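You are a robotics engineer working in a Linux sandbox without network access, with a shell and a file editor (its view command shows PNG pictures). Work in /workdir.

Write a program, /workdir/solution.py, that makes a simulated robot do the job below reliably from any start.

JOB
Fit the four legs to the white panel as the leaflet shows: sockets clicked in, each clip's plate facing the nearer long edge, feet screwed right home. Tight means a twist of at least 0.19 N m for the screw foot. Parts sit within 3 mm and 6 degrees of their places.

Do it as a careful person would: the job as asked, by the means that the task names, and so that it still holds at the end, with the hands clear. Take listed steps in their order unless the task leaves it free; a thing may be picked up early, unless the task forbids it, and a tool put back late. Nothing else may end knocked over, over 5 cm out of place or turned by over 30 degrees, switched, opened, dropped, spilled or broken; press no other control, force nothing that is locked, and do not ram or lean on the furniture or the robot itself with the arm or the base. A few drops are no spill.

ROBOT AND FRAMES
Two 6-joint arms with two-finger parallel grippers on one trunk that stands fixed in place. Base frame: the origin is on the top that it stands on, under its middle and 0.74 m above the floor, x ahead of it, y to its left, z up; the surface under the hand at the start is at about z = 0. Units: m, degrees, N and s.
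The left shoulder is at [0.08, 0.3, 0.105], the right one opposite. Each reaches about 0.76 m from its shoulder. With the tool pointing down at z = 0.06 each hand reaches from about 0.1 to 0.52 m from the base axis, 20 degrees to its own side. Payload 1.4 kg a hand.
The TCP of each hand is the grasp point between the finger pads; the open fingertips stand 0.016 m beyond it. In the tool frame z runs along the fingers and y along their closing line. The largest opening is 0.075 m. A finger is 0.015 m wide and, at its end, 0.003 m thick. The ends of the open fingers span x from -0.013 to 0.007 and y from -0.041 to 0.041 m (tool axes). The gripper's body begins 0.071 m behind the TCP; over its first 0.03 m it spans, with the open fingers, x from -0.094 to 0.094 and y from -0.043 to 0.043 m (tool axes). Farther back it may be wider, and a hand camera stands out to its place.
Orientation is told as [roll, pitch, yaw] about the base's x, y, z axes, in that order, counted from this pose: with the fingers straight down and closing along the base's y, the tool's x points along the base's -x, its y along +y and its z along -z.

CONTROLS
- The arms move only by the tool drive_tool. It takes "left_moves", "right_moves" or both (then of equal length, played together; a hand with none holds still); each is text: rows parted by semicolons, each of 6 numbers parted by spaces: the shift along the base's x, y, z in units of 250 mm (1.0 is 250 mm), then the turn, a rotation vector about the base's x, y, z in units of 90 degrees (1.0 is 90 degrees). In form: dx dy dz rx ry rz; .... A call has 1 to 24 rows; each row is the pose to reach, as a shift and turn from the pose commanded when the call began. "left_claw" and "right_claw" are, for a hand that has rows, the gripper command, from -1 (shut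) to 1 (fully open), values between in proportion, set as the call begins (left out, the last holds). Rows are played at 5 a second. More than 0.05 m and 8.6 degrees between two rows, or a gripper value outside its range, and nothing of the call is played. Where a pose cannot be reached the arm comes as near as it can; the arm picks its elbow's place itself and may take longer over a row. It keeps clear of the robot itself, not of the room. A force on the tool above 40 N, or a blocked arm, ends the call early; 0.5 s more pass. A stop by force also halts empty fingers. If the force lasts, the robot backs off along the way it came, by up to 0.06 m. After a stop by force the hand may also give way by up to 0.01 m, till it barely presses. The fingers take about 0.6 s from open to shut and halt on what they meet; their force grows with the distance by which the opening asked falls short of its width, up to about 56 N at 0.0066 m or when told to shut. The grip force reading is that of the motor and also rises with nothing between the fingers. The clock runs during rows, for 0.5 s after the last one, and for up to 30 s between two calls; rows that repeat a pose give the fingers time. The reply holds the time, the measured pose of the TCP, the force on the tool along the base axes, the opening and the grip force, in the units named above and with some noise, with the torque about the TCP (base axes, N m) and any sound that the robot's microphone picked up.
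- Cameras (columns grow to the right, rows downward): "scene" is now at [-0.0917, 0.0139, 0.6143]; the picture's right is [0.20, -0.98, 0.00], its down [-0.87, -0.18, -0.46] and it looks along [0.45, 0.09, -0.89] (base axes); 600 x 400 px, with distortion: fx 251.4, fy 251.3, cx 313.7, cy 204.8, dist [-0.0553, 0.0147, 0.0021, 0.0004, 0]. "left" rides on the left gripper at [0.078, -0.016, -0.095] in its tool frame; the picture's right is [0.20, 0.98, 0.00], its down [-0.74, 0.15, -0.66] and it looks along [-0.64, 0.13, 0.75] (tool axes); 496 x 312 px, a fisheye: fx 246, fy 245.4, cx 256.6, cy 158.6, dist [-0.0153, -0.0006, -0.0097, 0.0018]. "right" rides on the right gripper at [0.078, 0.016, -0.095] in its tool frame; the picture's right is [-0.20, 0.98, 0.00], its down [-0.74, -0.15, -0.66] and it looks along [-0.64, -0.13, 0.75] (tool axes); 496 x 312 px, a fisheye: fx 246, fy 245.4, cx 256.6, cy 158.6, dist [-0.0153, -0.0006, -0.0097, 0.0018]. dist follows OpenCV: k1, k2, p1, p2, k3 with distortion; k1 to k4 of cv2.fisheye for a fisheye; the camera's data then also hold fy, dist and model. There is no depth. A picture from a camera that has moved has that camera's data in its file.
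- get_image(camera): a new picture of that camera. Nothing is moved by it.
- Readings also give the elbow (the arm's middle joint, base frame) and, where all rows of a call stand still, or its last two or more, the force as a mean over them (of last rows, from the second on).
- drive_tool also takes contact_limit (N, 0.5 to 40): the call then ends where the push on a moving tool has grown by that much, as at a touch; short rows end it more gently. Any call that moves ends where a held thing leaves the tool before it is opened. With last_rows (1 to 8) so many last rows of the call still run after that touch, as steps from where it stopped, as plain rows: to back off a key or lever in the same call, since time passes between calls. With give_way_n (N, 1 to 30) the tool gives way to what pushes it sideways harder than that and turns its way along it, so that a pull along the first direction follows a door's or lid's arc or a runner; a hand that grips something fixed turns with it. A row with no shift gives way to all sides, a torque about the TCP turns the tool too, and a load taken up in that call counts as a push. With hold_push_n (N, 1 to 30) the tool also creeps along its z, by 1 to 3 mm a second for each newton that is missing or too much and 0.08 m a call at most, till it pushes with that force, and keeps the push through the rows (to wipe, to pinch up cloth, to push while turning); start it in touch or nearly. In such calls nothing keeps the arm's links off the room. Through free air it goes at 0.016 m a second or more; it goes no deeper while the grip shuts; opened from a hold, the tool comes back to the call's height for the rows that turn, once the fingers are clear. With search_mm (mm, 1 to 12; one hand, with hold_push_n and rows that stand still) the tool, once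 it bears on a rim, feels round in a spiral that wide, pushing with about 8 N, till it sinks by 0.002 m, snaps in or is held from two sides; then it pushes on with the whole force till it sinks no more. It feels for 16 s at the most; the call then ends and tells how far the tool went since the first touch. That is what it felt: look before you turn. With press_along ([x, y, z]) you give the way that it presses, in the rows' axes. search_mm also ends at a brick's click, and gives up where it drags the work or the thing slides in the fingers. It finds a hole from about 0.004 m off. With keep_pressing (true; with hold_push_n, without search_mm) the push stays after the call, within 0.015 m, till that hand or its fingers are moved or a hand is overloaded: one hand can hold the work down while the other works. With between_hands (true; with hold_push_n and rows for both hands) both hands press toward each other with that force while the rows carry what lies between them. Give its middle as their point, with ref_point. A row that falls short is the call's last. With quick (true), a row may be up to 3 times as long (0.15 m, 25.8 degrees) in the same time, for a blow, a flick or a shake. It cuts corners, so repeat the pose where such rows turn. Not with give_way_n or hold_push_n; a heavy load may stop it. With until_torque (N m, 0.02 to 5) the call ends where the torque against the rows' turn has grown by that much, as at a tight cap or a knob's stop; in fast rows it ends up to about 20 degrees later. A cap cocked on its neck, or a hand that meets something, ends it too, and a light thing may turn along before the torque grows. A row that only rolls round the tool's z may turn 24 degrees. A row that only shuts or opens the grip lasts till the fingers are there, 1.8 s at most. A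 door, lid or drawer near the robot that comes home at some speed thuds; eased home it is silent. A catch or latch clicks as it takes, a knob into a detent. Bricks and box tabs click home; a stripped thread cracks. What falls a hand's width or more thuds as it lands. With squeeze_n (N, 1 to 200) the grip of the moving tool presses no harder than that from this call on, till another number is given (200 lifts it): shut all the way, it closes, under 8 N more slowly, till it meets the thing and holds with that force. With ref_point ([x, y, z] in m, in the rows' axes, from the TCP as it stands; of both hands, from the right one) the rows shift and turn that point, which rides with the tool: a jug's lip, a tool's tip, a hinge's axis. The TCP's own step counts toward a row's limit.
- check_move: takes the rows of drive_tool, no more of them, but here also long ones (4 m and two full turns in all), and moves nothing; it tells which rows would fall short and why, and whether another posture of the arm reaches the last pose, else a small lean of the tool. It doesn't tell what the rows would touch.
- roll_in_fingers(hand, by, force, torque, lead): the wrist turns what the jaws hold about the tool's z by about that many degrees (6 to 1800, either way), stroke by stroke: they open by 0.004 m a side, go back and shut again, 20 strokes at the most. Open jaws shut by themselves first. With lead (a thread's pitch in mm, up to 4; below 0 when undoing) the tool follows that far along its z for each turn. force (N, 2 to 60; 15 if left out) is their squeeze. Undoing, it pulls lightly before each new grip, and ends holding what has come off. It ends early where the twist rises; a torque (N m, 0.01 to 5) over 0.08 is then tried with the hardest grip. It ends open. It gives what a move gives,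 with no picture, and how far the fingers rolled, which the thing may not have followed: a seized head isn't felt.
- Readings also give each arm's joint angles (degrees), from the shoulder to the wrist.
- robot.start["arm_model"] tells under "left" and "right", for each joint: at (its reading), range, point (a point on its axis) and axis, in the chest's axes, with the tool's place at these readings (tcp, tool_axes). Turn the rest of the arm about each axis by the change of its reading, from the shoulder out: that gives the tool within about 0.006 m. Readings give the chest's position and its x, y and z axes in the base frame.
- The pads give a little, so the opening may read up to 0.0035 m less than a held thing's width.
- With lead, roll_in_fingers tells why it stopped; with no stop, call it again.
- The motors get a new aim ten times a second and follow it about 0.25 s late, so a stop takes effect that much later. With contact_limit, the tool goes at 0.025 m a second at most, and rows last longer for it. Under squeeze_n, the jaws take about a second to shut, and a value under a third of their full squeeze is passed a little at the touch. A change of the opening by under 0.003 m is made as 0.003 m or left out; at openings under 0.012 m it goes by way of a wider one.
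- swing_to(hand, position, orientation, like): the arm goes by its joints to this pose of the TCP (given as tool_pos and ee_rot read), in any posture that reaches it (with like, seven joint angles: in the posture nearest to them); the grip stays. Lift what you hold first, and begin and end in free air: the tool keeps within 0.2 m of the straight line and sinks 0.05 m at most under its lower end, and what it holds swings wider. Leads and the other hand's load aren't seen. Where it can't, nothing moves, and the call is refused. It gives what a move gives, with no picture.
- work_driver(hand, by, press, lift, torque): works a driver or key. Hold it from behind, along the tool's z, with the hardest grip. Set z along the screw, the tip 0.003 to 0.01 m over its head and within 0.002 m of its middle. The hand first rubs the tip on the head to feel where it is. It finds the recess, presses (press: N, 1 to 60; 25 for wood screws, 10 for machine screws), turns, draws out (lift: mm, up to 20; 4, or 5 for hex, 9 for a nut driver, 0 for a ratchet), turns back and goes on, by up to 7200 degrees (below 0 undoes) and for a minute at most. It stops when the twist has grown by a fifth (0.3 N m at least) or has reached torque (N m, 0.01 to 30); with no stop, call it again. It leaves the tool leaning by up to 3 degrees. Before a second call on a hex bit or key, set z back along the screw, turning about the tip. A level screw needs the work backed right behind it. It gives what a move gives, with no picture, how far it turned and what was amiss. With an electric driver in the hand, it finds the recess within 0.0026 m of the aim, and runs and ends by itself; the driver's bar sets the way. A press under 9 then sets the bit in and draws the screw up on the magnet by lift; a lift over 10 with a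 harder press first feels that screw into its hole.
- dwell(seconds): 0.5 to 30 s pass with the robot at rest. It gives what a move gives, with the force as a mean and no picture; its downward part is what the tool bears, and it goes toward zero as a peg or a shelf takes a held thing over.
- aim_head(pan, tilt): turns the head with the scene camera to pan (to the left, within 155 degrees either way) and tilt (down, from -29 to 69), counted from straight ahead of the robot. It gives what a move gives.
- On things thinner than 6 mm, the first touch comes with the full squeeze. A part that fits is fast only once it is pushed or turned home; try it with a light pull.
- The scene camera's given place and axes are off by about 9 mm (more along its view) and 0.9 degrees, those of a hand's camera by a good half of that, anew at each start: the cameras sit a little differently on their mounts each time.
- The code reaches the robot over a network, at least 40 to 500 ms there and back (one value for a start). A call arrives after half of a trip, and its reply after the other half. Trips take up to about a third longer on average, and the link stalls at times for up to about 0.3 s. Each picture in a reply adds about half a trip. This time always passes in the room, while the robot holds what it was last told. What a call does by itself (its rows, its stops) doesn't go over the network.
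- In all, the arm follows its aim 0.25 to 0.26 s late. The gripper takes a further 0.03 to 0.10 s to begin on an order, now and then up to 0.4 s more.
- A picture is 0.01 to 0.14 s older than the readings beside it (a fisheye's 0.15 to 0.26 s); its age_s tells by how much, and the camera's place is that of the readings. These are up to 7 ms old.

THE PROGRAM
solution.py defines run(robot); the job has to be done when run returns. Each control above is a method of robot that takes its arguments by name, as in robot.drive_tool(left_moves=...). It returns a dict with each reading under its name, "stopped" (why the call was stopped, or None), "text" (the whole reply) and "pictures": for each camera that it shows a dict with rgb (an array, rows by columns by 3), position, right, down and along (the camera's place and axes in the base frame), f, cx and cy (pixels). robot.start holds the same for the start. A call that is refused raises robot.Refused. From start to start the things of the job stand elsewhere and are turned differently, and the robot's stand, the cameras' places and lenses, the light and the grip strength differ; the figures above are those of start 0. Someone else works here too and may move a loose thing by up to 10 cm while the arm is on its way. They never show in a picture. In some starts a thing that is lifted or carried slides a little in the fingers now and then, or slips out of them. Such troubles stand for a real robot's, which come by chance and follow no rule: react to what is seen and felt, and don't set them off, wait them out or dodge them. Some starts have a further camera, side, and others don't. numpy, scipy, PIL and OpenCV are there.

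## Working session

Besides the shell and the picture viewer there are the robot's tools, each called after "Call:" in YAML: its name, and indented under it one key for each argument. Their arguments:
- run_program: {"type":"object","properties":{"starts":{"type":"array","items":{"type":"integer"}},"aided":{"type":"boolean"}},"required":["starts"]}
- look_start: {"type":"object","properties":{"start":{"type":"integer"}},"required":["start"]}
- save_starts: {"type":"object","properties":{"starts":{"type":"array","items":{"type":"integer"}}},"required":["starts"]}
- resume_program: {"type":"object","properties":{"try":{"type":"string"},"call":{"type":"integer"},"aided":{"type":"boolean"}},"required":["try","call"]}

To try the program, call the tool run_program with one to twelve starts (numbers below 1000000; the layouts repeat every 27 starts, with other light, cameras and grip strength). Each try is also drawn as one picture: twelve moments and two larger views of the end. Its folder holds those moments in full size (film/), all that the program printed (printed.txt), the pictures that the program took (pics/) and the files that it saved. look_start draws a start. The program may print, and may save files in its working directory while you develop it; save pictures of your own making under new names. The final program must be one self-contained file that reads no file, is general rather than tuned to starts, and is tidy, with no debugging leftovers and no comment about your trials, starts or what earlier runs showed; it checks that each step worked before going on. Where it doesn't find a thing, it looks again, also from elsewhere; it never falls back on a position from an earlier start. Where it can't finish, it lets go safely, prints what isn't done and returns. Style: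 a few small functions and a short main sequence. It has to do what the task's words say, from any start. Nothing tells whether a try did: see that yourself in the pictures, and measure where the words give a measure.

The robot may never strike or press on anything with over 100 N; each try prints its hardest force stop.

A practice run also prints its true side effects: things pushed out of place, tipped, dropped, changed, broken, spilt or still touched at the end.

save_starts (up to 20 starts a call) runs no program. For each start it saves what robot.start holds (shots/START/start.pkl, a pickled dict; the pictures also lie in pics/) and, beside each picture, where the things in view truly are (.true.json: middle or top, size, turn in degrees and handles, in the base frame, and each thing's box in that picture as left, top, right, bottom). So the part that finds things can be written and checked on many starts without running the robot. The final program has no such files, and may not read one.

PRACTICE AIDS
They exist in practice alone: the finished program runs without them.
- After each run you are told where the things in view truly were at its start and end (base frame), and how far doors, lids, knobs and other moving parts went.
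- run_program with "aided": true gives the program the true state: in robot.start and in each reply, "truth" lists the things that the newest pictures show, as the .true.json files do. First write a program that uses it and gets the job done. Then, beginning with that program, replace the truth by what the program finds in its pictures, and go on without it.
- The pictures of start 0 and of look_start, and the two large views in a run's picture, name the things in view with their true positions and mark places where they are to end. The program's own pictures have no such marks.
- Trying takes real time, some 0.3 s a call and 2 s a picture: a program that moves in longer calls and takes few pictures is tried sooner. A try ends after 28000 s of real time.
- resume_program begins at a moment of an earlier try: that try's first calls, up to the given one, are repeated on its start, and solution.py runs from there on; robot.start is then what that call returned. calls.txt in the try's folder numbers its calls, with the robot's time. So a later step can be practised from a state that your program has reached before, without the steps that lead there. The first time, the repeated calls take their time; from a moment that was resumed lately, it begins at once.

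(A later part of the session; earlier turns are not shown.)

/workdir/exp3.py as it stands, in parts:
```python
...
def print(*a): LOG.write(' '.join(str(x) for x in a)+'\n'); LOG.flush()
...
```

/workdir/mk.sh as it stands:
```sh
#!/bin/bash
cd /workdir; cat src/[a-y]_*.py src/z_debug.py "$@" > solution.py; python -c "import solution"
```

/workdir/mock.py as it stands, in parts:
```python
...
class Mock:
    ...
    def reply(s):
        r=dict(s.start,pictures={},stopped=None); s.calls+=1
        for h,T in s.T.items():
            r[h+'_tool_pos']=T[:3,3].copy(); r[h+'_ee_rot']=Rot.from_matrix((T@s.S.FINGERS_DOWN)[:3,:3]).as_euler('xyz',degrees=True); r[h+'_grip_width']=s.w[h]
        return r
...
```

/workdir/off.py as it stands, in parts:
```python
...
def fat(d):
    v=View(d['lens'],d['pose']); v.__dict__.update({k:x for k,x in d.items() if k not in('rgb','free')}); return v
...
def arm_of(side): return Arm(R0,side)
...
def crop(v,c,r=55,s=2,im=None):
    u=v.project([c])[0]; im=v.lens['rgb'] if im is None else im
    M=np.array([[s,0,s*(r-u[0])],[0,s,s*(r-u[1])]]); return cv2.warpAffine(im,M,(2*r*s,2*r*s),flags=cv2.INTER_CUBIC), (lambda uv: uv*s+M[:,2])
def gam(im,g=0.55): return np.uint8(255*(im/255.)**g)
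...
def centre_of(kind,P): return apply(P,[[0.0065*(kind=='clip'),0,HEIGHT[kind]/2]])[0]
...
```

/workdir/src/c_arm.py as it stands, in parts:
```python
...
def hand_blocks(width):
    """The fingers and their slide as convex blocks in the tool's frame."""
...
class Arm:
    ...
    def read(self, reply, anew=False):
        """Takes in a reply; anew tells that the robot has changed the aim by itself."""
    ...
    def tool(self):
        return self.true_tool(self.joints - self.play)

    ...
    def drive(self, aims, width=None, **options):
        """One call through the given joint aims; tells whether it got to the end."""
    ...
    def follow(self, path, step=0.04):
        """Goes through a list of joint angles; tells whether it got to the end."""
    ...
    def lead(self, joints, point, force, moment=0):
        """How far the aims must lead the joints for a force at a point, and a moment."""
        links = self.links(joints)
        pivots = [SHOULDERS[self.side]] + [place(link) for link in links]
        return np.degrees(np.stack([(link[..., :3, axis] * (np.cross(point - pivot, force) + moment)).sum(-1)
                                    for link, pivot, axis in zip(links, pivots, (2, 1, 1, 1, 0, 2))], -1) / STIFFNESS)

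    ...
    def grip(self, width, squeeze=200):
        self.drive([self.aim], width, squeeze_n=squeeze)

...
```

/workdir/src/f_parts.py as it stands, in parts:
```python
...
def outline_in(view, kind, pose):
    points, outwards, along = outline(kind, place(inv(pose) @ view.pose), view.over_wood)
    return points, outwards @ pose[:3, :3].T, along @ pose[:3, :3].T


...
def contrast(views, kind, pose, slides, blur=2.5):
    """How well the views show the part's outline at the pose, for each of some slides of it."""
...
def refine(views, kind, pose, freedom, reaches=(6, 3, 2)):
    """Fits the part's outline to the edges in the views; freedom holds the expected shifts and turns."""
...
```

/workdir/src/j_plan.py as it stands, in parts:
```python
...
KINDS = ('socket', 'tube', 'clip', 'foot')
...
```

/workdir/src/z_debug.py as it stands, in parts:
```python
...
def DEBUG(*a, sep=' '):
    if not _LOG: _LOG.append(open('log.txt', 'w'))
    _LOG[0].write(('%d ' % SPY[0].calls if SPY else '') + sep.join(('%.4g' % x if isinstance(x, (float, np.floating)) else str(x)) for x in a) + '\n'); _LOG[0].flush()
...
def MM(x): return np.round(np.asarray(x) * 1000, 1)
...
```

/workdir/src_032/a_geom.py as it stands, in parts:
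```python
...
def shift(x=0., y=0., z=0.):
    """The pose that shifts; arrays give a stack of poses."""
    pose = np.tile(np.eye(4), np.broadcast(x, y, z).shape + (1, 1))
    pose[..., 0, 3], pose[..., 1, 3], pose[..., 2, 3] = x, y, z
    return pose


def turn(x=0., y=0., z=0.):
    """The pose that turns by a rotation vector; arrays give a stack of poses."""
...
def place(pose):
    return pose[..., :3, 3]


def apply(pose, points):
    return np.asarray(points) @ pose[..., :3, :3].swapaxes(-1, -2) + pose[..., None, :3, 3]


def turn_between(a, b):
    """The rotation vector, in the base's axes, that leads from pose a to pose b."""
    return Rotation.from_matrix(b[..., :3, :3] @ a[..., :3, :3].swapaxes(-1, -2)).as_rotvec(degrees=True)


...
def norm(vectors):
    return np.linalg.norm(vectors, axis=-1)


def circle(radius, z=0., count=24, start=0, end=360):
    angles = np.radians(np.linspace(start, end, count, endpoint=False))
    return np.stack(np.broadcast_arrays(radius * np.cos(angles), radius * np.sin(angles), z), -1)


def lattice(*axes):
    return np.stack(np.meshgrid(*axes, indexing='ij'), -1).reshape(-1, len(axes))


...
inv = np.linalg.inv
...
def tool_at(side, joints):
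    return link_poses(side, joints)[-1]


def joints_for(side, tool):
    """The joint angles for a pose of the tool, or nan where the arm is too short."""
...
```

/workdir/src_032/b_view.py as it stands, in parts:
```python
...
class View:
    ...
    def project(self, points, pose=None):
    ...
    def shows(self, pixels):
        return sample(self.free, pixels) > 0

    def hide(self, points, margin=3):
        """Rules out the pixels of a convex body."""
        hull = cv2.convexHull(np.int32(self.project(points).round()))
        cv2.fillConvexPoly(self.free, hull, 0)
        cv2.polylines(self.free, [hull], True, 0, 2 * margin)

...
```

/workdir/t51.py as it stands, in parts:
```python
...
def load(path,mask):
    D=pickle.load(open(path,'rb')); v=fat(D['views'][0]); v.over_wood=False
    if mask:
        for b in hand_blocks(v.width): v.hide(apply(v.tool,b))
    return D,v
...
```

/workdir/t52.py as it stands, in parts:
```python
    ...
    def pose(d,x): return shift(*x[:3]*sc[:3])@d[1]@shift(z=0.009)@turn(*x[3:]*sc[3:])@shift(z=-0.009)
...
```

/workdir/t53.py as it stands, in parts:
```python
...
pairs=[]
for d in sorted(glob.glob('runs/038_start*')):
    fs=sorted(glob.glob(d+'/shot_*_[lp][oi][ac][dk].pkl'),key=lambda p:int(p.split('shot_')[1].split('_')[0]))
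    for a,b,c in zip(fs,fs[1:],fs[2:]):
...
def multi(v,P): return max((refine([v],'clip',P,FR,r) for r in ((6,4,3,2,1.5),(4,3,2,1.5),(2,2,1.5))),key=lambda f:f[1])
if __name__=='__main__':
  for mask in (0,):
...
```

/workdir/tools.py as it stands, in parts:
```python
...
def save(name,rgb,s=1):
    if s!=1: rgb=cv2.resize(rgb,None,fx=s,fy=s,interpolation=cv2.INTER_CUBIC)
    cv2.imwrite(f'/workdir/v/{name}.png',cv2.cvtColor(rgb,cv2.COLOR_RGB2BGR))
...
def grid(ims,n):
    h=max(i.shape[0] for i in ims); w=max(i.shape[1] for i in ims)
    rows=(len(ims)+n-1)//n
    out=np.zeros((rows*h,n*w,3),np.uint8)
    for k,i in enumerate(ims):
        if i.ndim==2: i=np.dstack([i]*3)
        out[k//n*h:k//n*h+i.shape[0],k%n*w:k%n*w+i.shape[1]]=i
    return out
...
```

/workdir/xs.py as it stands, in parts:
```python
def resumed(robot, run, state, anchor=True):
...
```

```bash
cd /workdir && cat > tr2.py <<'E'
from off import *
import sys
np.set_printoptions(precision=2,suppress=True,linewidth=220,formatter={'float':lambda x:'%6.2f'%x})
T=np.loadtxt(f'runs/{sys.argv[1]}/trace.txt'); a,b=int(sys.argv[2]),int(sys.argv[3])
A={1:arm_of('left'),-1:arm_of('right')}
for r in T:
    if a<=r[0]<=b:
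        arm=A[r[1]]; q=r[11:17]; L=-arm.lead(q,place(tool_at(arm.side,q)),r[17:20],r[20:23])
        print(int(r[0]),'lead',r[5:11]-q,'felt',L,'diff',r[5:11]-q-L)
E
python tr2.py 040_start174 380 410; python tr2.py 041_start267 450 480
```

```text
380 lead [ -0.02  -1.04  -0.70  -0.79   0.89  -0.24] felt [ -0.05  -0.15  -0.20  -0.63   0.35  -0.07] diff [  0.04  -0.90  -0.50  -0.16   0.54  -0.16]
381 lead [ -1.18  -2.06   0.31  -0.33  -0.70  -1.19] felt [ -0.05  -0.06  -0.13  -0.58   0.15  -0.38] diff [ -1.13  -1.99   0.44   0.25  -0.85  -0.81]
382 lead [ -1.24  -2.00   0.27  -0.34  -0.72  -1.24] felt [  0.17  -0.02  -0.26  -1.92  -0.70   0.11] diff [ -1.41  -1.98   0.53   1.58  -0.02  -1.35]
384 lead [ -1.54  -1.80   1.12  -0.81  -0.82  -1.09] felt [ -0.09   0.19   0.25   0.74   0.21   0.00] diff [ -1.45  -1.99   0.86  -1.55  -1.03  -1.09]
385 lead [ -1.53  -1.78   1.07  -0.78  -0.82  -1.08] felt [ -0.28   0.08   0.00  -0.42   0.99  -0.25] diff [ -1.25  -1.86   1.07  -0.37  -1.81  -0.83]
387 lead [ -1.42  -1.98   1.22  -0.92  -0.75  -1.10] felt [ -0.10   0.29   0.25  -0.03   0.37  -0.21] diff [ -1.32  -2.27   0.97  -0.89  -1.12  -0.89]
388 lead [ -1.44  -1.98   1.21  -0.92  -0.75  -1.11] felt [  0.13   0.25   0.30   0.61  -0.43   0.22] diff [ -1.56  -2.23   0.91  -1.53  -0.32  -1.33]
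390 lead [ -1.43  -3.44   1.68  -1.34  -0.81  -0.98] felt [ -0.32   0.05  -0.07  -0.78   1.05  -0.37] diff [ -1.10  -3.49   1.75  -0.56  -1.86  -0.61]
391 lead [ -1.36  -2.04   1.42  -0.99  -0.60  -1.05] felt [  0.06   0.16   0.32   1.41  -0.37   0.38] diff [ -1.43  -2.19   1.09  -2.40  -0.23  -1.42]
392 lead [ -1.38  -3.43   1.56  -1.29  -0.25  -1.04] felt [ -0.14  -0.01   0.23   1.43   0.62  -0.24] diff [ -1.24  -3.43   1.33  -2.73  -0.88  -0.80]
393 lead [ -1.33  -2.90   1.49  -1.19  -0.43  -1.03] felt [  0.05   0.17   0.50   2.52  -0.18  -0.16] diff [ -1.38  -3.07   0.99  -3.72  -0.25  -0.87]
394 lead [ -1.54  -2.20   1.27  -1.23  -0.80  -1.10] felt [  0.09  -0.13  -0.59  -3.77  -0.42   0.23] diff [ -1.63  -2.07   1.86   2.55  -0.38  -1.32]
395 lead [ -1.49  -3.41   2.06  -1.61  -0.93  -0.92] felt [  0.07   0.02   0.19   1.17  -0.40   0.28] diff [ -1.55  -3.43   1.87  -2.77  -0.53  -1.20]
396 lead [ -1.51  -3.10   1.65  -1.31  -0.90  -0.79] felt [ -0.38   0.17   0.50   2.77   1.34  -0.22] diff [ -1.14  -3.27   1.15  -4.08  -2.24  -0.57]
397 lead [ -1.39  -3.17   1.72  -1.39  -0.65  -0.68] felt [  0.06  -0.02  -0.07  -0.37  -0.44   0.14] diff [ -1.45  -3.15   1.79  -1.01  -0.21  -0.81]
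398 lead [ -1.31  -2.96   0.32  -0.65  -0.66  -0.70] felt [  0.22  -0.32  -0.23   0.03  -0.89   0.00] diff [ -1.54  -2.64   0.55  -0.67   0.24  -0.70]
399 lead [ -1.40  -1.63   0.54  -0.64  -0.67  -0.65] felt [  0.12  -0.16  -0.37  -1.76  -0.50   0.16] diff [ -1.52  -1.47   0.91   1.12  -0.17  -0.81]
400 lead [ -1.40  -1.63   0.54  -0.64  -0.67  -0.65] felt [ -0.14  -0.16  -0.52  -3.07   0.35   0.08] diff [ -1.26  -1.47   1.06   2.43  -1.02  -0.73]
450 lead [  0.04   1.36  -1.38   0.44  -0.06  -0.36] felt [ -0.03  -0.31  -0.52  -3.01   0.26  -0.36] diff [  0.07   1.67  -0.85   3.45  -0.32  -0.00]
452 lead [ -0.01   0.97  -0.46  -0.12  -0.13  -0.17] felt [  0.24   0.09   0.27   1.74  -0.66  -0.05] diff [ -0.25   0.88  -0.72  -1.86   0.53  -0.12]
453 lead [ -0.01   0.86  -0.34  -0.23  -0.13  -0.17] felt [  0.30   0.14   0.09  -0.03  -0.93   0.19] diff [ -0.31   0.72  -0.43  -0.20   0.80  -0.37]
455 lead [  0.01   1.15  -0.43  -0.31  -0.20  -0.13] felt [  0.21   0.07  -0.01  -0.61  -0.76   0.33] diff [ -0.20   1.08  -0.41   0.29   0.56  -0.47]
456 lead [  0.01   1.19  -0.50  -0.27  -0.20  -0.13] felt [  0.05   0.11   0.07  -0.01  -0.26  -0.09] diff [ -0.05   1.08  -0.57  -0.26   0.07  -0.04]
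458 lead [  0.17   1.53  -1.30   0.54  -0.25  -0.31] felt [  0.29  -0.23  -0.52  -3.37  -0.89   0.21] diff [ -0.12   1.76  -0.78   3.91   0.64  -0.52]
459 lead [  0.14   0.93  -0.20  -0.17  -0.15  -0.11] felt [ -0.11   0.12  -0.05  -1.22   0.37  -0.18] diff [  0.25   0.81  -0.14   1.05  -0.52   0.07]
460 lead [  0.23   0.79  -0.62   0.11   0.24  -0.01] felt [  0.03   0.03   0.10   0.65  -0.04   0.07] diff [  0.20   0.77  -0.72  -0.54   0.28  -0.08]
461 lead [  0.21   0.96  -0.47  -0.03   0.10  -0.05] felt [  0.13  -0.11  -0.12  -0.58  -0.31   0.07] diff [  0.08   1.06  -0.34   0.55   0.40  -0.12]
462 lead [  0.32   1.05  -0.82   0.75  -0.07   0.10] felt [ -0.22   0.39   0.57   2.88   0.57  -0.23] diff [  0.54   0.66  -1.40  -2.13  -0.64   0.32]
463 lead [  0.33   0.56  -0.41   0.09  -0.11   0.31] felt [ -0.07  -0.33  -0.87  -5.87   0.09  -0.14] diff [  0.40   0.89   0.46   5.96  -0.19   0.45]
464 lead [  0.27  -0.64   0.63  -0.30  -0.14   0.32] felt [  0.08  -0.28   0.14   2.62  -0.25  -0.02] diff [  0.18  -0.36   0.50  -2.92   0.11   0.34]
465 lead [  0.16  -0.93   0.53  -0.17  -0.14   0.38] felt [  0.28   0.26   0.40   2.10  -0.80   0.35] diff [ -0.12  -1.19   0.13  -2.27   0.66   0.04]
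466 lead [ -0.14  -1.05   0.46  -0.63  -0.18   0.08] felt [ -0.58  -0.29  -0.46  -2.48   1.64  -0.40] diff [  0.44  -0.77   0.92   1.85  -1.82   0.47]
467 lead [ -0.21  -0.77   0.38  -0.07  -0.18  -0.38] felt [ -0.09   0.32   0.60   3.49   0.15   0.01] diff [ -0.12  -1.09  -0.22  -3.56  -0.33  -0.39]
468 lead [ -0.07  -0.67   0.25  -0.04  -0.08  -0.15] felt [ -0.16   0.10   0.55   4.30   0.30   0.11] diff [  0.09  -0.77  -0.30  -4.34  -0.39  -0.26]
469 lead [ -0.17   0.38  -0.46   0.26  -0.08  -0.15] felt [  0.02  -0.33  -0.43  -2.09  -0.06   0.17] diff [ -0.19   0.71  -0.02   2.36  -0.02  -0.32]
470 lead [ -0.15   0.91  -0.78   0.52  -0.15  -0.14] felt [ -0.36  -0.47  -0.70  -3.98   1.07  -0.27] diff [  0.21   1.38  -0.08   4.49  -1.22   0.14]
471 lead [ -0.21   0.66  -0.69   0.43  -0.22  -0.18] felt [ -0.14  -0.32  -0.54  -3.40   0.72  -0.28] diff [ -0.07   0.98  -0.15   3.83  -0.94   0.09]
472 lead [ -0.16   0.78  -0.89   0.49  -0.10  -0.14] felt [  0.10  -0.48  -0.73  -4.30  -0.30  -0.14] diff [ -0.27   1.26  -0.15   4.79   0.20   0.00]
```

```bash
cd /workdir && for s in 27 206 83 112; do awk '/ move /{k=$3; n=0; m=0} k=="tube" && / load /{n++; if(n<=2)print} k=="tube" && /under/{print} k=="tube" && / hop /{m++; if(m<=2)print}' runs/038_start$s/log.txt | cut -c1-130; done | head -70; cat > t57.py <<'E'
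from off import *
import sys
S.DEBUG=lambda *a,**k:None
ims=[]
for spec in sys.argv[1:]:
    s,c=spec.split(':')
    D=pickle.load(open(f'runs/038_start{s}/shot_{c}_load.pkl','rb')); k=D['kind']
    v=fat(D['views'][0]); 
    for b in hand_blocks(v.width): v.hide(apply(v.tool,b))
    v.over_wood=False
    P,sc=refine([v],k,D['pose'],[0.0025]*3+[2,2,0])
    im,f=crop(v,centre_of(k,D['pose']),85,3); im=gam(im,0.6); raw=im.copy()
    for Q,col in((D['pose'],(0,255,0)),(P,(255,0,0))):
        pts=outline_in(v,k,Q)[0]; px=v.project(apply(Q,pts))
        for u,ok in zip(f(px),v.shows(px)): cv2.circle(im,tuple(np.int32(u.round())),1 if ok else 0,col,-1)
    ims+=[im]
tools.save('a',tools.grid(ims,3))
E
```

```text
389   load 0.7679 [ 0.4  1.4 -0.4] [-0.9 -0.3  0.3] 29.9 [0.205 0.701 0.094] tilt 2 | ok off [16  6  0] tilt 1 yaw 146
394   load 0.4327 [ 4.6 -0.8 -3.4] [ 0.5  1.6 -0.2] 29.9 [0.266 0.056 0.11 ] tilt 2 | ok off [4 4 2] tilt 2 yaw 30
394   under [0.272 0.052 0.026] tilt 0 | ok off [7 2 0] tilt 0 yaw 174
403    hop [0. 0.] False [ 0.6 -0.9  2.2] [-0.5 -0.7  7.4]
409    hop [-0.3  0.6] False [0.3 0.7 1.9] [-0.3  0.1 10.9]
485   load 0.7623 [ 0.1 -0.3 -1.2] [ 0.6 -0.8 -0.3] 30.4 [0.495 0.543 0.094] tilt 2 | ok off [14  0  0] tilt 1 yaw 68
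490   load 0.5618 [ 0.  -0.2 -0.5] [-0.2 -0.1  0.1] 30.4 [0.413 0.25  0.112] tilt 1 | ok off [9 0 1] tilt 2 yaw 32
490   under [0.415 0.249 0.026] tilt 0 | ok off [10 -1  0] tilt 0 yaw 96
501    hop [ 0. -0.] True [ -0.2   0.5 -11.2] [ 0.7 -1.1  0. ]
541   load 0.7541 [-0.3 -0.9 -0.1] [ 0.6 -0.3 -0.4] 29.9 [0.409 0.679 0.092] tilt 2 | ok off [17  2 -1] tilt 1 yaw 156
546   load 0.5814 [ 0.6  0.2 -0.8] [-0.1  0.1  0. ] 29.9 [0.411 0.051 0.114] tilt 0 | ok off [6 0 1] tilt 2 yaw 70
546   under [0.411 0.049 0.026] tilt 0 | ok off [ 6 -1  0] tilt 0 yaw -139
556    hop [0. 0.] True [ -0.2  -0.2 -12.3] [ 0.5 -1.3  0.4]
589   load 0.6677 [ 0.2  0.5 -1.4] [-0.  -0.4  0. ] 30.2 [0.133 0.194 0.094] tilt 1 | ok off [8 5 3] tilt 0 yaw -131
594   load 0.4548 [ 3.3 -1.   3.7] [ 0.9  3.3 -0.2] 30.2 [0.276 0.252 0.108] tilt 3 | ok off [ 9  2 -2] tilt 1 yaw -117
594   under [0.275 0.252 0.026] tilt 0 | ok off [10  2  0] tilt 0 yaw 8
604    hop [0. 0.] True [ -2.1   0.1 -11.2] [ 0.6 -0.4  1. ]
380   load 0.6451 [-2.   0.5 -0.5] [-0.3 -1.6  0.1] 30.5 [0.411 0.466 0.097] tilt 1 | ok off [0 1 3] tilt 0 yaw 156
385   load 0.4268 [ 5.6 -0.7 -0.4] [ 0.9  4.  -0.3] 30.5 [0.403 0.201 0.109] tilt 5 | ok off [-1  0  0] tilt 1 yaw 111
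385   under [0.407 0.2   0.026] tilt 0 | ok off [2 0 0] tilt 1 yaw -7
395    hop [ 0. -0.] False [-0.7 -0.3 -0.7] [-0.3  0.   8.7]
404    hop [0.9 0.3] False [ 2.9  1.  -0.8] [-0.1 -0.6  8.8]
490   load 0.7663 [-0.1 -0.2 -1.7] [ 0.5 -0.3 -0.2] 30.7 [0.476 0.365 0.097] tilt 1 | ok off [0 2 2] tilt 1 yaw 44
495   load 0.4957 [-2.4  1.1 -2.1] [-1.  -3.   0.3] 30.7 [0.267 0.001 0.116] tilt 3 | ok off [ 3 -1  5] tilt 1 yaw -20
495   under [ 0.268 -0.002  0.027] tilt 0 | ok off [ 3 -2  1] tilt 0 yaw 91
503    hop [ 0. -0.] False [-0.1  0.4  2.8] [ 2.2 -0.3  4.2]
510    hop [ 0.3 -0.9] False [-0.9  0.2  2.9] [1.7 0.  3.2]
556   load 0.7358 [-0.4 -0.2 -1.5] [ 0.3 -0.6 -0.1] 31 [0.07  0.504 0.095] tilt 1 | ok off [-2 -1  4] tilt 1 yaw -152
561   load 0.4739 [-3.   0.8  0.3] [-0.6 -1.5  0.2] 31 [0.268 0.199 0.114] tilt 1 | ok off [ 3 -1  2] tilt 1 yaw 93
561   under [0.267 0.199 0.026] tilt 0 | ok off [ 2 -1  0] tilt 0 yaw -164
570    hop [0. 0.] False [-1.2  0.2  1.2] [-0.8  0.2  8.7]
581    hop [0.6 0. ] True [ 0.8 -0.4 -9.8] [1.2 0.  0.8]
618   load 0.7426 [-0.8  1.3 -2. ] [-0.5 -1.2  0.2] 30.5 [0.513 0.521 0.096] tilt 2 | ok off [-2  2  4] tilt 0 yaw -113
623   load 0.544 [0.9 0.1 0.9] [ 0.2  1.4 -0.1] 30.5 [0.409 0.    0.11 ] tilt 2 | ok off [3 0 2] tilt 2 yaw -177
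623   under [ 0.409 -0.001  0.027] tilt 0 | ok off [4 0 1] tilt 0 yaw -70
634    hop [ 0. -0.] True [ -0.6   1.1 -11. ] [ 2.5 -3.   0.9]
379   load 0.7655 [ 0.2  1.  -1.1] [-1.  -0.7  0.4] 29.7 [0.415 0.295 0.098] tilt 2 | ok off [-14  -3   2] tilt 1 yaw 135
384   load 0.5312 [ 4.4 -0.7  1.5] [ 0.7  4.2 -0.3] 29.7 [0.388 0.197 0.107] tilt 5 | ok off [-15  -3  -1] tilt 2 yaw 120
384   under [0.392 0.196 0.026] tilt 0 | ok off [-14  -4  -1] tilt 3 yaw 61
393    hop [0. 0.] True [ -2.    0.5 -11.6] [ 0.2 -0.1 -0.2]
431   load 0.7426 [ 0.8  0.3 -3.6] [-0.2 -0.5  0.1] 30.4 [0.403 0.516 0.098] tilt 2 | ok off [-13  -3   4] tilt 0 yaw -153
436   load 0.5007 [-0.5 -0.2  0.3] [-0.1 -0.   0. ] 30.4 [ 0.25  -0.004  0.113] tilt 0 | ok off [-15  -3   2] tilt 2 yaw 122
436   under [ 0.25  -0.004  0.026] tilt 0 | ok off [-15  -4   0] tilt 1 yaw -13
444    hop [ 0. -0.] True [  0.8   0.2 -10.4] [ 0.4 -0.3  0.7]
478   load 0.7174 [ 0.8  0.3 -2.8] [-0.2 -0.8  0.1] 30.8 [0.327 0.626 0.098] tilt 2 | ok off [-12  -2   5] tilt 0 yaw 139
483   load 0.5217 [-0.6 -0.4  0.6] [ 0.1 -0.3 -0. ] 30.8 [0.251 0.196 0.112] tilt 0 | ok off [-15  -3   1] tilt 2 yaw 64
483   under [0.251 0.198 0.026] tilt 1 | ok off [-14  -2  -1] tilt 2 yaw -167
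493    hop [0. 0.] True [  0.2   0.5 -10.5] [1.6 0.5 0.4]
529   load 0.4224 [-0.5 -1.2 -0.2] [ 0.1 -0.6 -0.1] 30.1 [0.25  0.264 0.093] tilt 2 | ok off [-15  -3   2] tilt 0 yaw -169
534   load 0.383 [ 7.3 -0.  -2.9] [ 0.2  4.8 -0.1] 30.1 [0.386 0.    0.107] tilt 5 | ok off [-19  -2   2] tilt 4 yaw 147
534   under [ 0.39  -0.004  0.026] tilt 0 | ok off [-15  -4   0] tilt 1 yaw -165
543    hop [0. 0.] False [ 0.8 -0.5  0.2] [-0.3 -0.1  4.3]
550    hop [-0.6  0.3] False [-0.4  0.5 -0.5] [-1.7  1.6  4. ]
379   load 0.7343 [-0.6  0.1 -1.9] [ 0.1 -1.  -0. ] 30.1 [0.378 0.479 0.097] tilt 2 | ok off [12  7  3] tilt 0 yaw 73
384   load 0.5309 [-1.4  0.3 -0.4] [-0.3 -1.3  0.1] 30.1 [0.369 0.305 0.114] tilt 2 | ok off [14  6  2] tilt 1 yaw 48
384   under [0.37  0.307 0.027] tilt 1 | ok off [15  7  1] tilt 1 yaw -155
395    hop [ 0. -0.] True [  0.7   0.1 -10.2] [ 1.5 -0.2  0.8]
436   load 0.7974 [-0.   0.  -0.9] [ 0.6 -0.4 -0.4] 30.8 [0.302 0.77  0.099] tilt 2 | ok off [9 6 6] tilt 1 yaw -115
441   load 0.6272 [ 0.2 -0.8 -0.5] [-0.3 -0.3  0.2] 30.8 [0.369 0.105 0.112] tilt 0 | ok off [16  5  1] tilt 1 yaw 151
441   under [0.371 0.105 0.025] tilt 0 | ok off [16  5 -1] tilt 0 yaw -147
451    hop [0. 0.] True [ 0.2  0.1 -9.9] [ 1.3 -0.2  1.5]
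485   load 0.808 [-0.4 -0.3 -0.6] [ 0.3 -0.7 -0.2] 30.8 [0.473 0.589 0.096] tilt 2 | ok off [11  8  3] tilt 0 yaw -65
491   load 0.6356 [ 1.2 -0.4  0.5] [-0.   1.1  0. ] 30.8 [0.231 0.103 0.111] tilt 1 | ok off [15  4  0] tilt 1 yaw -139
491   under [0.23  0.103 0.026] tilt 0 | ok off [15  3 -1] tilt 1 yaw 176
500    hop [ 0. -0.] True [ -0.    0.6 -10.3] [ 0.8 -0.9  0.4]
539   load 0.7951 [-0.3  0.2 -0.7] [-0.1 -0.6  0. ] 30.8 [0.086 0.482 0.097] tilt 2 | ok off [12  4  5] tilt 0 yaw 74
543   load 0.5204 [-0.9 -0.  -0.7] [-0.4 -1.2  0.1] 30.8 [0.228 0.303 0.115] tilt 1 | ok off [14  5  3] tilt 1 yaw -21
543   under [0.229 0.305 0.027] tilt 0 | ok off [14  5  1] tilt 0 yaw -138
551    hop [0. 0.] False [-0.1 -1.8  1.7] [-1.6 -1.1  8.4]
562    hop [0.  0.3] True [ 0.3  0.7 -9.8] [0.6 0.4 0.5]
```

```bash
cd /workdir && python t57.py 27:389 27:394 27:594 206:385 83:534 174:409
```

```text
(no output)
```

View /workdir/v/a.png

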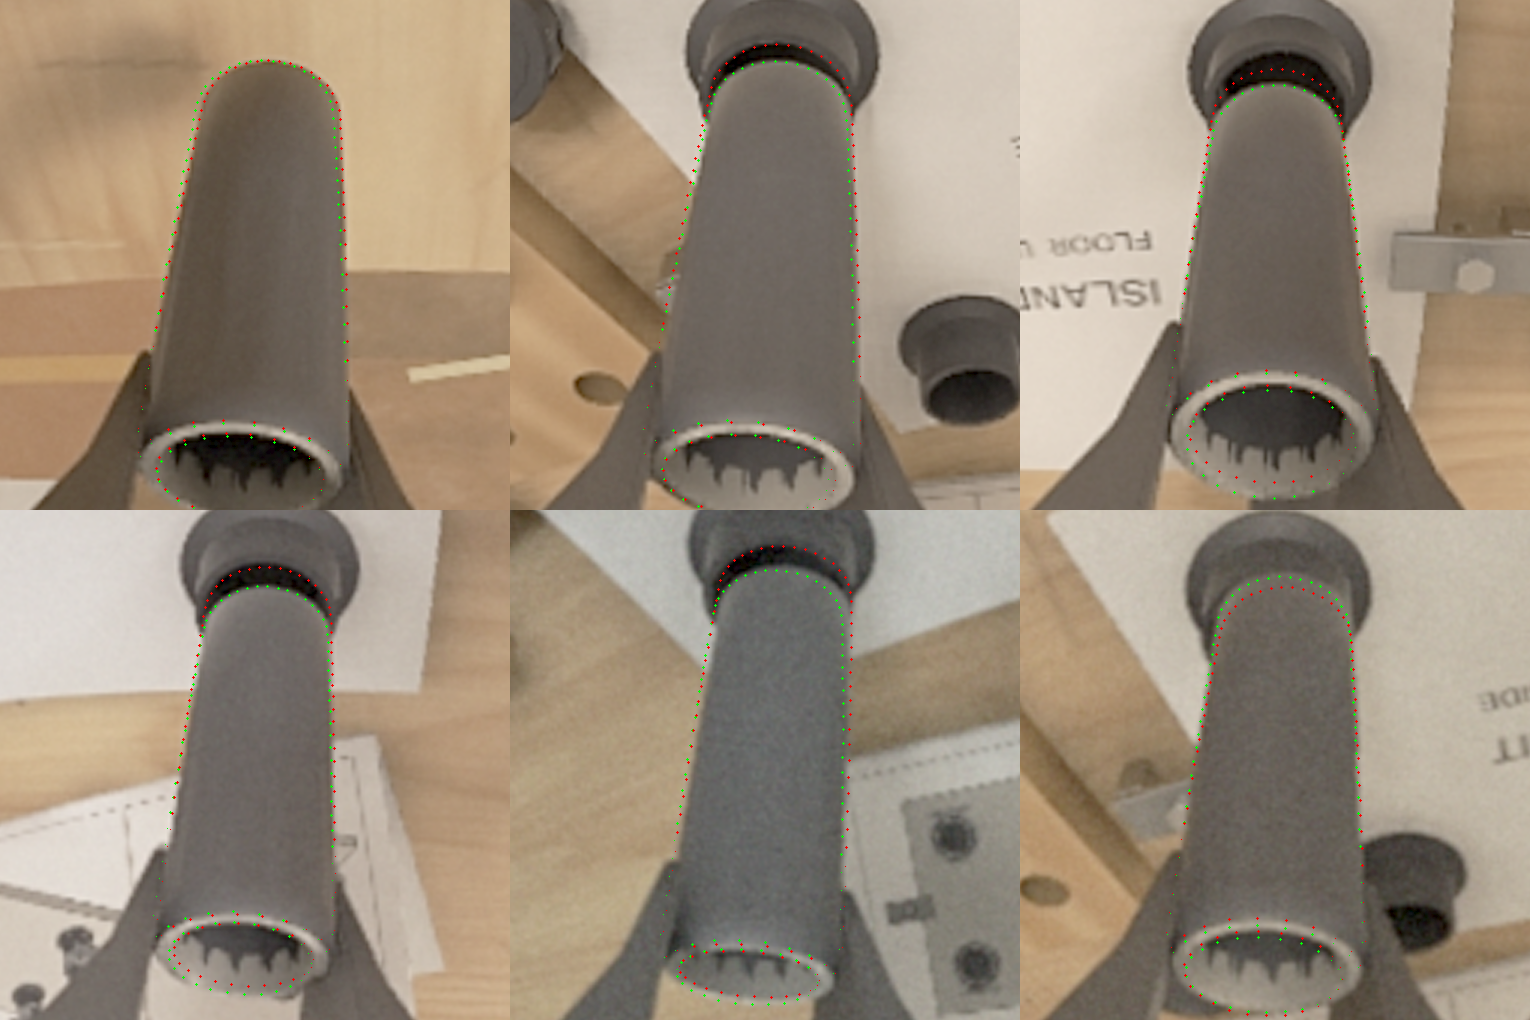

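```bash
cd /workdir && ./mk.sh && cat > t58.py <<'E'
from off import *
import glob, time, sys
S.DEBUG=lambda *a,**k:None
def load(path):
    D=pickle.load(open(path,'rb')); v=fat(D['views'][0]); v.over_wood=False
    if D['kind']!='clip':
        for b in hand_blocks(v.width): v.hide(apply(v.tool,b))
    return D,v
pairs={k:[] for k in KINDS}
for d in sorted(glob.glob('runs/038_start*')):
    fs=sorted(glob.glob(d+'/shot_*_[lp][oi][ac][dk].pkl'),key=lambda p:int(p.split('shot_')[1].split('_')[0]))
    for a,b,c in zip(fs,fs[1:],fs[2:]):
        if 'pick' in a and 'load' in b and 'load' in c: pairs[pickle.load(open(b,'rb'))['kind']].append((b,c))
def FR(k,s=1): return np.array([0.002]*3+[2,2,2*(k=='clip')])*s
def tight(v,k,P): return refine([v],k,P,FR(k),(2,2,1.5))
def plain(v,k,P): return refine([v],k,P,FR(k,1.2))
def coarse(v,k,P,n=3,margin=0.06):
    sl=lattice(np.arange(-.008,.0081,.001),[0],np.arange(-.008,.0081,.001))@v.tool[:3,:3].T
    g=[]
    for a in (-9,-6,-3,0,3,6,9):
        Q=v.tool@shift(z=0.008)@turn(y=a)@shift(z=-0.008)@inv(v.tool)@P
        s=contrast([v],k,Q,sl,1)-0.02*(norm(sl)/0.005)**2-0.01*(a/5)**2; g.append((s.max(),shift(*sl[s.argmax()])@Q))
    g.sort(key=lambda t:-t[0])
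    keep=tight(v,k,P); best=max((tight(v,k,Q) for _,Q in g[:n]),key=lambda f:f[1])
    return best if best[1]>keep[1]+margin else keep
def err(k,A,B): return norm(place(A)-place(B))*1000
base_channel=S.channel_of
if __name__=='__main__':
 for k in sys.argv[1:]:
  for free in ((1,) if k=='clip' else (0,1)):
    refs=[]
    for b,c in pairs[k]:
        S.channel_of=base_channel
        D,v=load(b); P,s=(coarse if k=='clip' else plain)(v,k,D['pose']); E,w=load(c); R=w.pose@inv(v.pose)@P; refs.append((w,R,s,c))
    if free: S.channel_of=lambda v,k:None
    for f in plain,tight,coarse:
        out=[f(w,k,R) for w,R,*_ in refs]; e=np.array([err(k,o[0],r[1]) for o,r in zip(out,refs)])
        print(k,'free' if free else 'pol',f.__name__,'unmoved',np.percentile(e,[50,75,90,100]).round(1),'score',np.percentile([o[1] for o in out],[0,10,50]).round(2),[(r[3][14:-9].replace('/shot_',':'),float(round(x,1))) for r,x in zip(refs,e) if x>1.8 and f is coarse])
        if f is tight: continue
        rng=np.random.default_rng(0); e=[]
        for w,R,*_ in refs:
            M=shift(z=0.008)@shift(*rng.normal(size=3)*[.002,0,.003])@turn(y=rng.normal()*3)@shift(z=-0.008)
            e.append(err(k,f(w,k,w.tool@M@inv(w.tool)@R)[0],R))
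        print('      slipped',np.percentile(e,[50,75,90,100]).round(1))
E
python t58.py socket tube > o0.txt & python t58.py clip foot > o1.txt; wait; cat o0.txt o1.txt
```

```text
socket pol plain unmoved [0.3 0.5 0.9 3.1] score [0.46 0.59 0.64] []
      slipped [0.4 0.5 1.  9.5]
socket pol tight unmoved [0.4 0.6 0.7 1.3] score [0.4  0.58 0.63] []
socket pol coarse unmoved [0.4 0.6 0.9 1.3] score [0.48 0.58 0.63] []
      slipped [0.4 0.6 0.9 1.5]
socket free plain unmoved [0.3 0.5 0.9 3.1] score [0.47 0.59 0.64] []
      slipped [0.4 0.6 1.2 8.4]
socket free tight unmoved [0.4 0.5 0.8 1.6] score [0.47 0.58 0.64] []
socket free coarse unmoved [0.4 0.5 0.8 1.6] score [0.47 0.58 0.64] []
      slipped [0.4 0.5 0.8 1.7]
tube pol plain unmoved [1.8 3.8 5.5 7.7] score [0.36 0.41 0.52] []
      slipped [5.2 6.9 8.4 9.8]
tube pol tight unmoved [1.  2.5 3.  4. ] score [0.36 0.39 0.47] []
tube pol coarse unmoved [ 1.4  3.   6.8 10.1] score [0.36 0.39 0.49] [('142:453', 5.4), ('142:503', 9.3), ('142:555', 3.0), ('174:409', 4.0), ('174:1002', 2.9), ('206:385', 7.4), ('206:495', 8.6), ('206:561', 3.0), ('267:424', 2.5), ('27:394', 4.6), ('27:594', 10.1), ('55:530', 2.5), ('83:384', 5.3), ('83:534', 2.4)]
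      slipped [ 3.8  8.4  9.8 12.9]
tube free plain unmoved [0.9 1.2 1.5 2.8] score [0.54 0.58 0.64] []
      slipped [1.  1.5 6.9 9.5]
tube free tight unmoved [0.7 1.1 1.4 2.6] score [0.52 0.57 0.62] []
tube free coarse unmoved [0.8 1.1 1.5 3.6] score [0.52 0.59 0.64] [('142:555', 3.6), ('296:479', 2.6), ('83:534', 2.4)]
      slipped [0.7 1.2 1.6 2.5]
clip free plain unmoved [0.5 0.9 1.4 3.2] score [0.36 0.5  0.6 ] []
      slipped [0.8 1.8 4.1 9. ]
clip free tight unmoved [0.5 0.7 1.  1.6] score [0.29 0.5  0.55] []
clip free coarse unmoved [0.5 0.7 1.3 1.8] score [0.29 0.5  0.57] []
      slipped [0.5 0.8 1.5 2.2]
foot pol plain unmoved [0.6 1.  1.3 3.9] score [0.49 0.55 0.65] []
      slipped [0.6 1.6 3.9 7.9]
foot pol tight unmoved [0.6 0.8 1.4 4.3] score [0.51 0.53 0.6 ] []
foot pol coarse unmoved [0.6 0.9 2.5 4.9] score [0.51 0.55 0.6 ] [('83:1786', 4.3), ('83:1979', 4.9)]
      slipped [0.6 1.7 4.7 8.9]
foot free plain unmoved [0.4 0.9 1.1 3.8] score [0.48 0.55 0.66] []
      slipped [0.6 2.2 5.5 7. ]
foot free tight unmoved [0.4 0.7 1.  4.2] score [0.44 0.57 0.6 ] []
foot free coarse unmoved [0.4 0.8 2.  4.2] score [0.53 0.57 0.6 ] [('83:1786', 4.2), ('83:1979', 3.7)]
      slipped [0.5 1.2 4.4 9.7]
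```

```bash
cd /workdir && cat > t59.py <<'E'
from t58 import *
S.channel_of=lambda v,k:None
ims=[]
for k in KINDS:
  for b,c in pairs[k]:
    if c[14:-9].replace('/shot_',':') not in sys.argv[1:]: continue
    D,v=load(b); P,s=coarse(v,k,D['pose']); E,w=load(c); R=w.pose@inv(v.pose)@P; R2,s2=coarse(w,k,R)
    print(c,s,s2,MM(place(inv(w.tool)@R2)-place(inv(w.tool)@R)),turn_between(inv(w.tool)@R,inv(w.tool)@R2).round(1))
    for u,Q in ((v,P),(w,R2)):
        im,f=crop(u,centre_of(k,u.pose@inv(v.pose)@P),64,3); im=gam(im,0.6); px=u.project(apply(Q,outline_in(u,k,Q)[0]))
        for q,ok in zip(f(px),u.shows(px)): cv2.circle(im,tuple(np.int32(q.round())),1*int(ok),(255,0,0),-1)
        ims.append(im)
tools.save('a',tools.grid(ims,4))
print([c[14:-9].replace('/shot_',':') for b,c in pairs['foot']])
E
python t59.py 83:1786 83:1979 142:555 296:479 83:534 83:1589 83:1434
```

```text
runs/038_start142/shot_555_load.pkl 0.6969169928891141 0.6169308101391128 [ 0.5  0.  -1. ] [-0.2 -0.2  0. ]
runs/038_start296/shot_479_load.pkl 0.7794017260171937 0.6493529294497418 [ 1.1 -0.5 -2.7] [-0.  -0.7  0. ]
runs/038_start83/shot_534_load.pkl 0.5045159281217478 0.7124964385154126 [ 1.9 -0.1  0.2] [ 0.1  2.  -0.1]
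runs/038_start83/shot_1786_load.pkl 0.5914132892340219 0.5959686931276604 [-0.1  0.3  0.6] [-0.6  0.1  0.3]
runs/038_start83/shot_1979_load.pkl 0.5178701383901284 0.5012624582223948 [ 0.2 -0.  -0.8] [ 0.3 -0.2 -0.3]
['206:1477', '206:1646', '206:1825', '267:1617', '267:1858', '267:2052', '267:2229', '27:1779', '27:2119', '27:2325', '27:2517', '55:1735', '55:1935', '55:2186', '83:1443', '83:1615', '83:1786', '83:1979']
```

View /workdir/v/a.png

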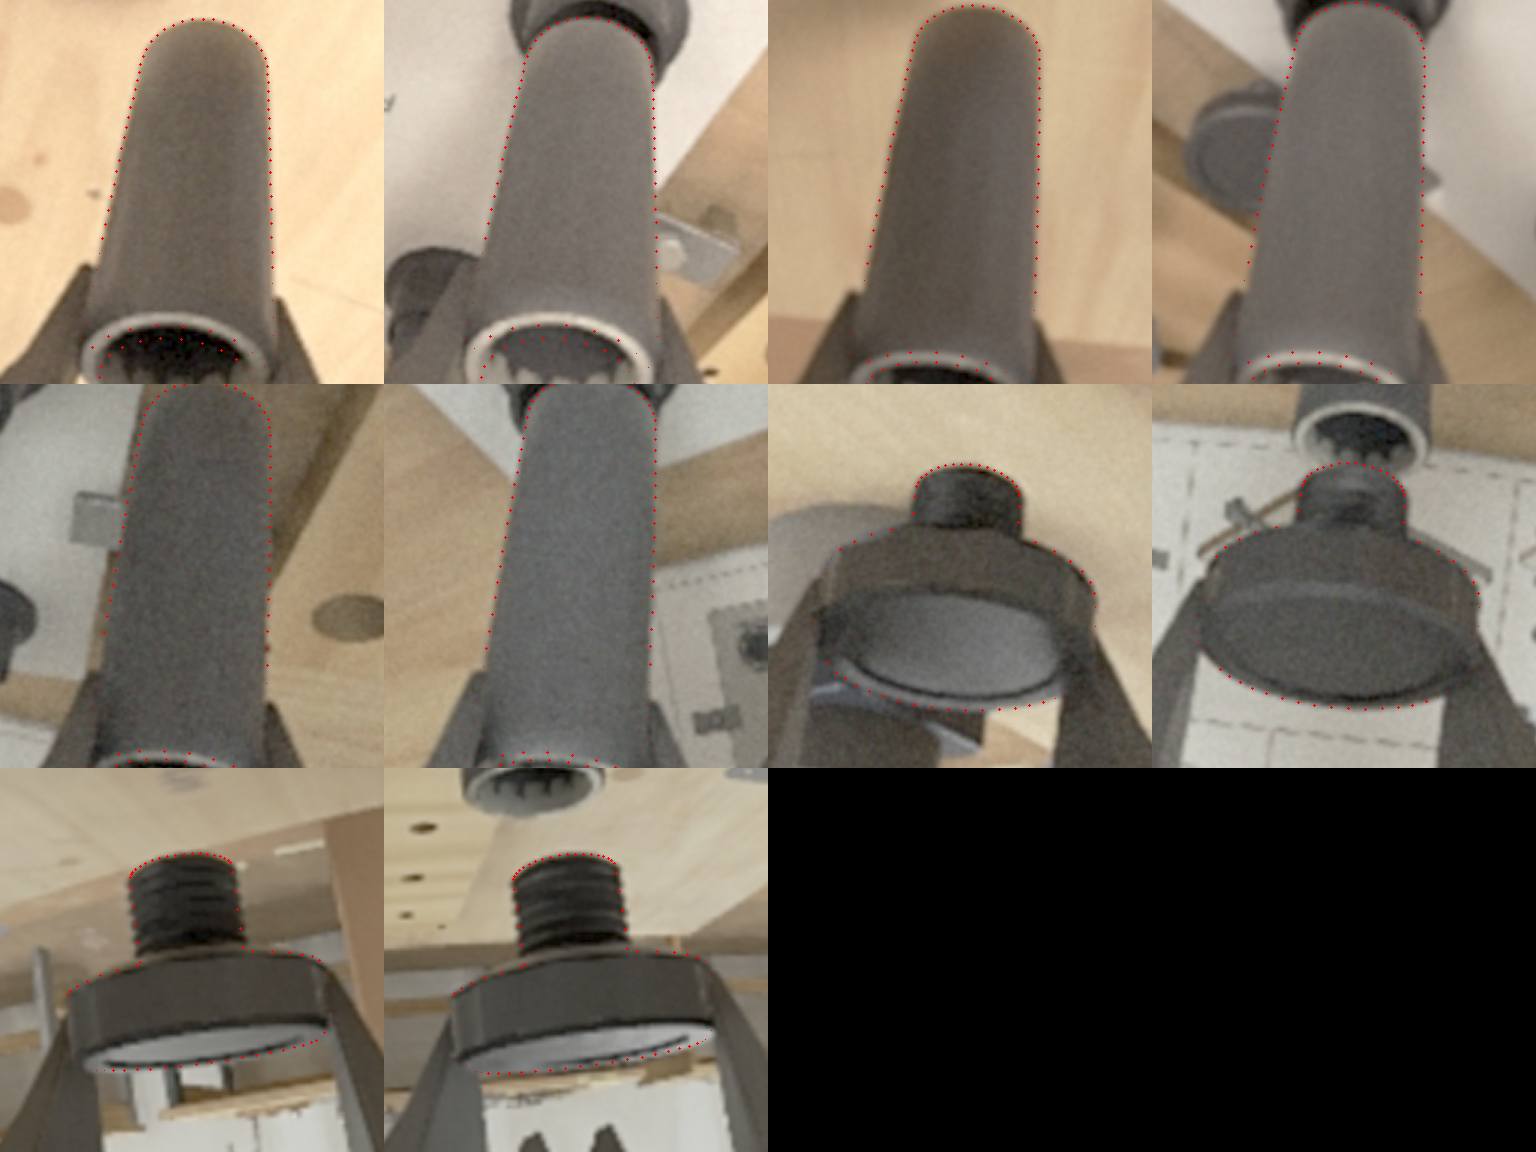

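```bash
cd /workdir && cat > x19.py <<'E'
def bias(arm):
    out = []
    q = arm.aim.copy()
    for s in 1, -1:
        arm.follow([q - s * 3]); arm.follow([q], 0.01); out.append(arm.aim - arm.joints)
    DEBUG('bias', np.mean(out, 0).round(2), 'half', ((out[0] - out[1]) / 2).round(2), MM(place(tool_at(arm.side, arm.aim)) - place(tool_at(arm.side, arm.aim - np.mean(out, 0)))), q.round())
@guarded
def run(robot):
    print(robot.start['text'][:900])
    bench = resumed(robot, '038', 310, False)
    arm = bench.arms[0]; arm.joints = None; arm.read(robot.start, True)
    arm.drive([arm.aim]); DEBUG(arm.aim - arm.joints, arm.force)
    arm.grip(0.06); DEBUG(arm.aim - arm.joints, arm.force)
    arm.follow([joints_for('left', shift(z=0.08) @ tool_at('left', arm.aim))])
    bias(arm)
    r = arm.reply
    arm.read(arm.robot.swing_to(hand=arm.side, position=list(r[arm.side + '_tool_pos']), orientation=list(r[arm.side + '_ee_rot'])), anew=True)
    print(arm.reply['text'][:600]); DEBUG('swung', MM(np.subtract(arm.reply['left_tool_pos'], r['left_tool_pos'])))
    bias(arm)
    arm.follow([np.array([20, 0, 90, 70, 0, 0])]); bias(arm)
    other = bench.arms[1]; other.follow([np.array([-20, 0, 90, 70, 0, 0])]); bias(other)
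E
./mk.sh xs.py x19.py
```

```text
(no output)
```

Call:
resume_program:
  try: "038_start174"
  call: 347
  aided: true

```text
start 174: the program ran to its end; ended at 563 s after 22 calls; force stops 0; side effects: none; picture: runs/042_start174/film.png
truly, at the start (base frame, m): leg tube middle [0.449, 0.416, 0.048], turned -33.0 degrees; plinth clip middle [0.259, 0.005, 0.035], turned -90.0 degrees; plinth clip middle [0.286, -0.074, 0.039], turned -51.0 degrees; leg tube middle [0.201, 0.629, 0.048], turned 20.0 degrees; plinth clip middle [0.365, -0.084, 0.035], turned 99.0 degrees; leg tube middle [0.014, 0.474, 0.048], turned -21.0 degrees; plinth clip middle [0.259, -0.22, 0.035], turned -90.0 degrees; leg socket middle [0.265, 0.495, 0.034], turned -90.0 degrees; screw foot middle [0.142, 0.07, 0.019], turned 170.0 degrees; leg socket middle [0.414, 0.542, 0.022], turned 130.0 degrees; screw foot middle [0.437, 0.036, 0.019], turned 38.0 degrees; leg socket middle [0.265, 0.645, 0.034], turned -90.0 degrees; screw foot middle [0.172, -0.235, 0.019], turned -4.0 degrees; leg socket middle [0.363, 0.727, 0.034], turned 23.0 degrees; screw foot middle [0.402, -0.272, 0.02], turned 138.0 degrees; leaflet middle [0.608, 0.209, 0.133], turned -84.0 degrees
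truly, at the end (base frame, m): leg tube middle [0.449, 0.416, 0.048], turned -33.0 degrees; plinth clip middle [0.259, 0.005, 0.035], turned -90.0 degrees; leg tube middle [0.185, 0.393, 0.048], turned 39.0 degrees; plinth clip middle [0.286, -0.074, 0.039], turned -51.0 degrees; plinth clip middle [0.365, -0.084, 0.035], turned 99.0 degrees; leg tube middle [0.014, 0.474, 0.048], turned -21.0 degrees; plinth clip middle [0.259, -0.22, 0.035], turned -90.0 degrees; leg socket middle [0.265, 0.35, 0.027], turned -116.0 degrees; screw foot middle [0.142, 0.07, 0.019], turned 170.0 degrees; leg socket middle [0.405, 0.15, 0.029], turned 81.0 degrees; screw foot middle [0.437, 0.036, 0.019], turned 38.0 degrees; leg socket middle [0.265, 0.15, 0.026], turned -175.0 degrees; screw foot middle [0.172, -0.235, 0.019], turned -4.0 degrees; leg socket middle [0.405, 0.35, 0.026], turned -22.0 degrees; screw foot middle [0.402, -0.272, 0.02], turned 138.0 degrees; leaflet middle [0.608, 0.209, 0.133], turned -84.0 degrees
t: 525.5
left_tool_pos: [0.4, 0.1573, 0.039]
left_ee_rot: [-1.8, -38.7, -43.3]
left_wrist_force: [-2.0, 2.3, 4.5]
left_torque: [0.0, -0.03, -0.02]
left_grip_width: 0.0388
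left_gripper_force: 50.3
left_joint angles: [17.3, 4.0, 0.0, 126.0, 15.0, 72.4, -21.1]
left_elbow: [0.096, 0.289, 0.3683]
right_tool_pos: [0.1885, -0.4561, 0.213]
right_ee_rot: [-0.1, -19.9, -50.2]
right_wrist_force: [-0.7, -0.3, -0.3]
right_torque: [0.0, 0.01, 0.01]
right_grip_width: 0.075
right_gripper_force: 0.1
right_joint angles: [-50.6, -19.8, 0.0, 100.1, 79.9, 90.0, -0.4]
right_elbow: [0.016, -0.2462, 0.353]
left joints allow a turn about the tool's z of: [100.0, -140.0]
chest position: [-0.0, -0.0001, 0.1051]
chest axes: [[1.0, 0.0001, 0.0001], [-0.0001, 1.0, 0.0], [-0.0001, 0.0, 1.0]]
head pan, tilt: [14.9, 58.0]
stops so far: 1
stopped in row 5 (left hand): the arm was blocked; the commanded pose is now the me
t: 537.7
left_tool_pos: [0.3927, 0.1629, 0.1042]
left_ee_rot: [-3.1, -35.5, -42.3]
left_wrist_force: [0.1, 0.4, -0.7]
left_torque: [-0.01, 0.01, -0.03]
left_grip_width: 0.0599
left_gripper_force: 0.1
left_joint angles: [17.0, -0.1, 0.0, 113.2, 35.2, 72.7, -21.4]
left_elbow: [0.0792, 0.294, 0.3691]
right_tool_pos: [0.1885, -0.4561, 0.2131]
right_ee_rot: [-0.1, -19.9, -50.2]
right_wrist_force: [0.7, 0.0, 0.2]
right_torque: [-0.01, -0.02, -0.01]
right_grip_width: 0.075
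right_gripper_force: 0.1
right_joint angles: [-50.6, -19.8, 0.0, 100.0, 79.9, 90.0, -0.4]
right_elbow: [0.016, -0.2462, 0.353]
ch
```

```bash
cd /workdir && cat runs/042*/log.txt
```

```text
311 [-0.0132 -0.0312  0.1088 -0.1788  0.0284 -0.0377] [-1.3  0.6  2. ]
312 [-0.1559 -0.017   0.1019 -0.4568 -0.0742 -0.2249] [-0.6 -1.2  0.9]
317 bias [-0.11 -0.52 -0.73 -0.94  0.65 -0.18] half [0.14 0.59 0.19 0.45 0.29 0.11] [ 5.4 -4.4  9.5] [-17.  -1. 112.  34.  18.  21.]
318 swung [ 0.5  0.3 -0.1]
322 bias [ 0.1   0.15 -0.23  0.13 -0.03  0.22] half [0.05 0.73 0.16 0.56 0.14 0.2 ] [0.9 0.6 0.2] [-17.  -0. 113.  35.  17.  21.]
327 bias [ 0.03 -0.01 -0.08 -0.01  0.05  0.12] half [0.37 0.52 0.29 0.39 0.46 0.44] [0.2 0.2 0.5] [20.  0. 90. 70.  0.  0.]
332 bias [ 0.02 -0.02  0.03 -0.2  -0.04  0.16] half [0.29 0.42 0.44 0.24 0.28 0.23] [0.8 0.1 0.1] [-20.   0.  90.  70.   0.   0.]
```

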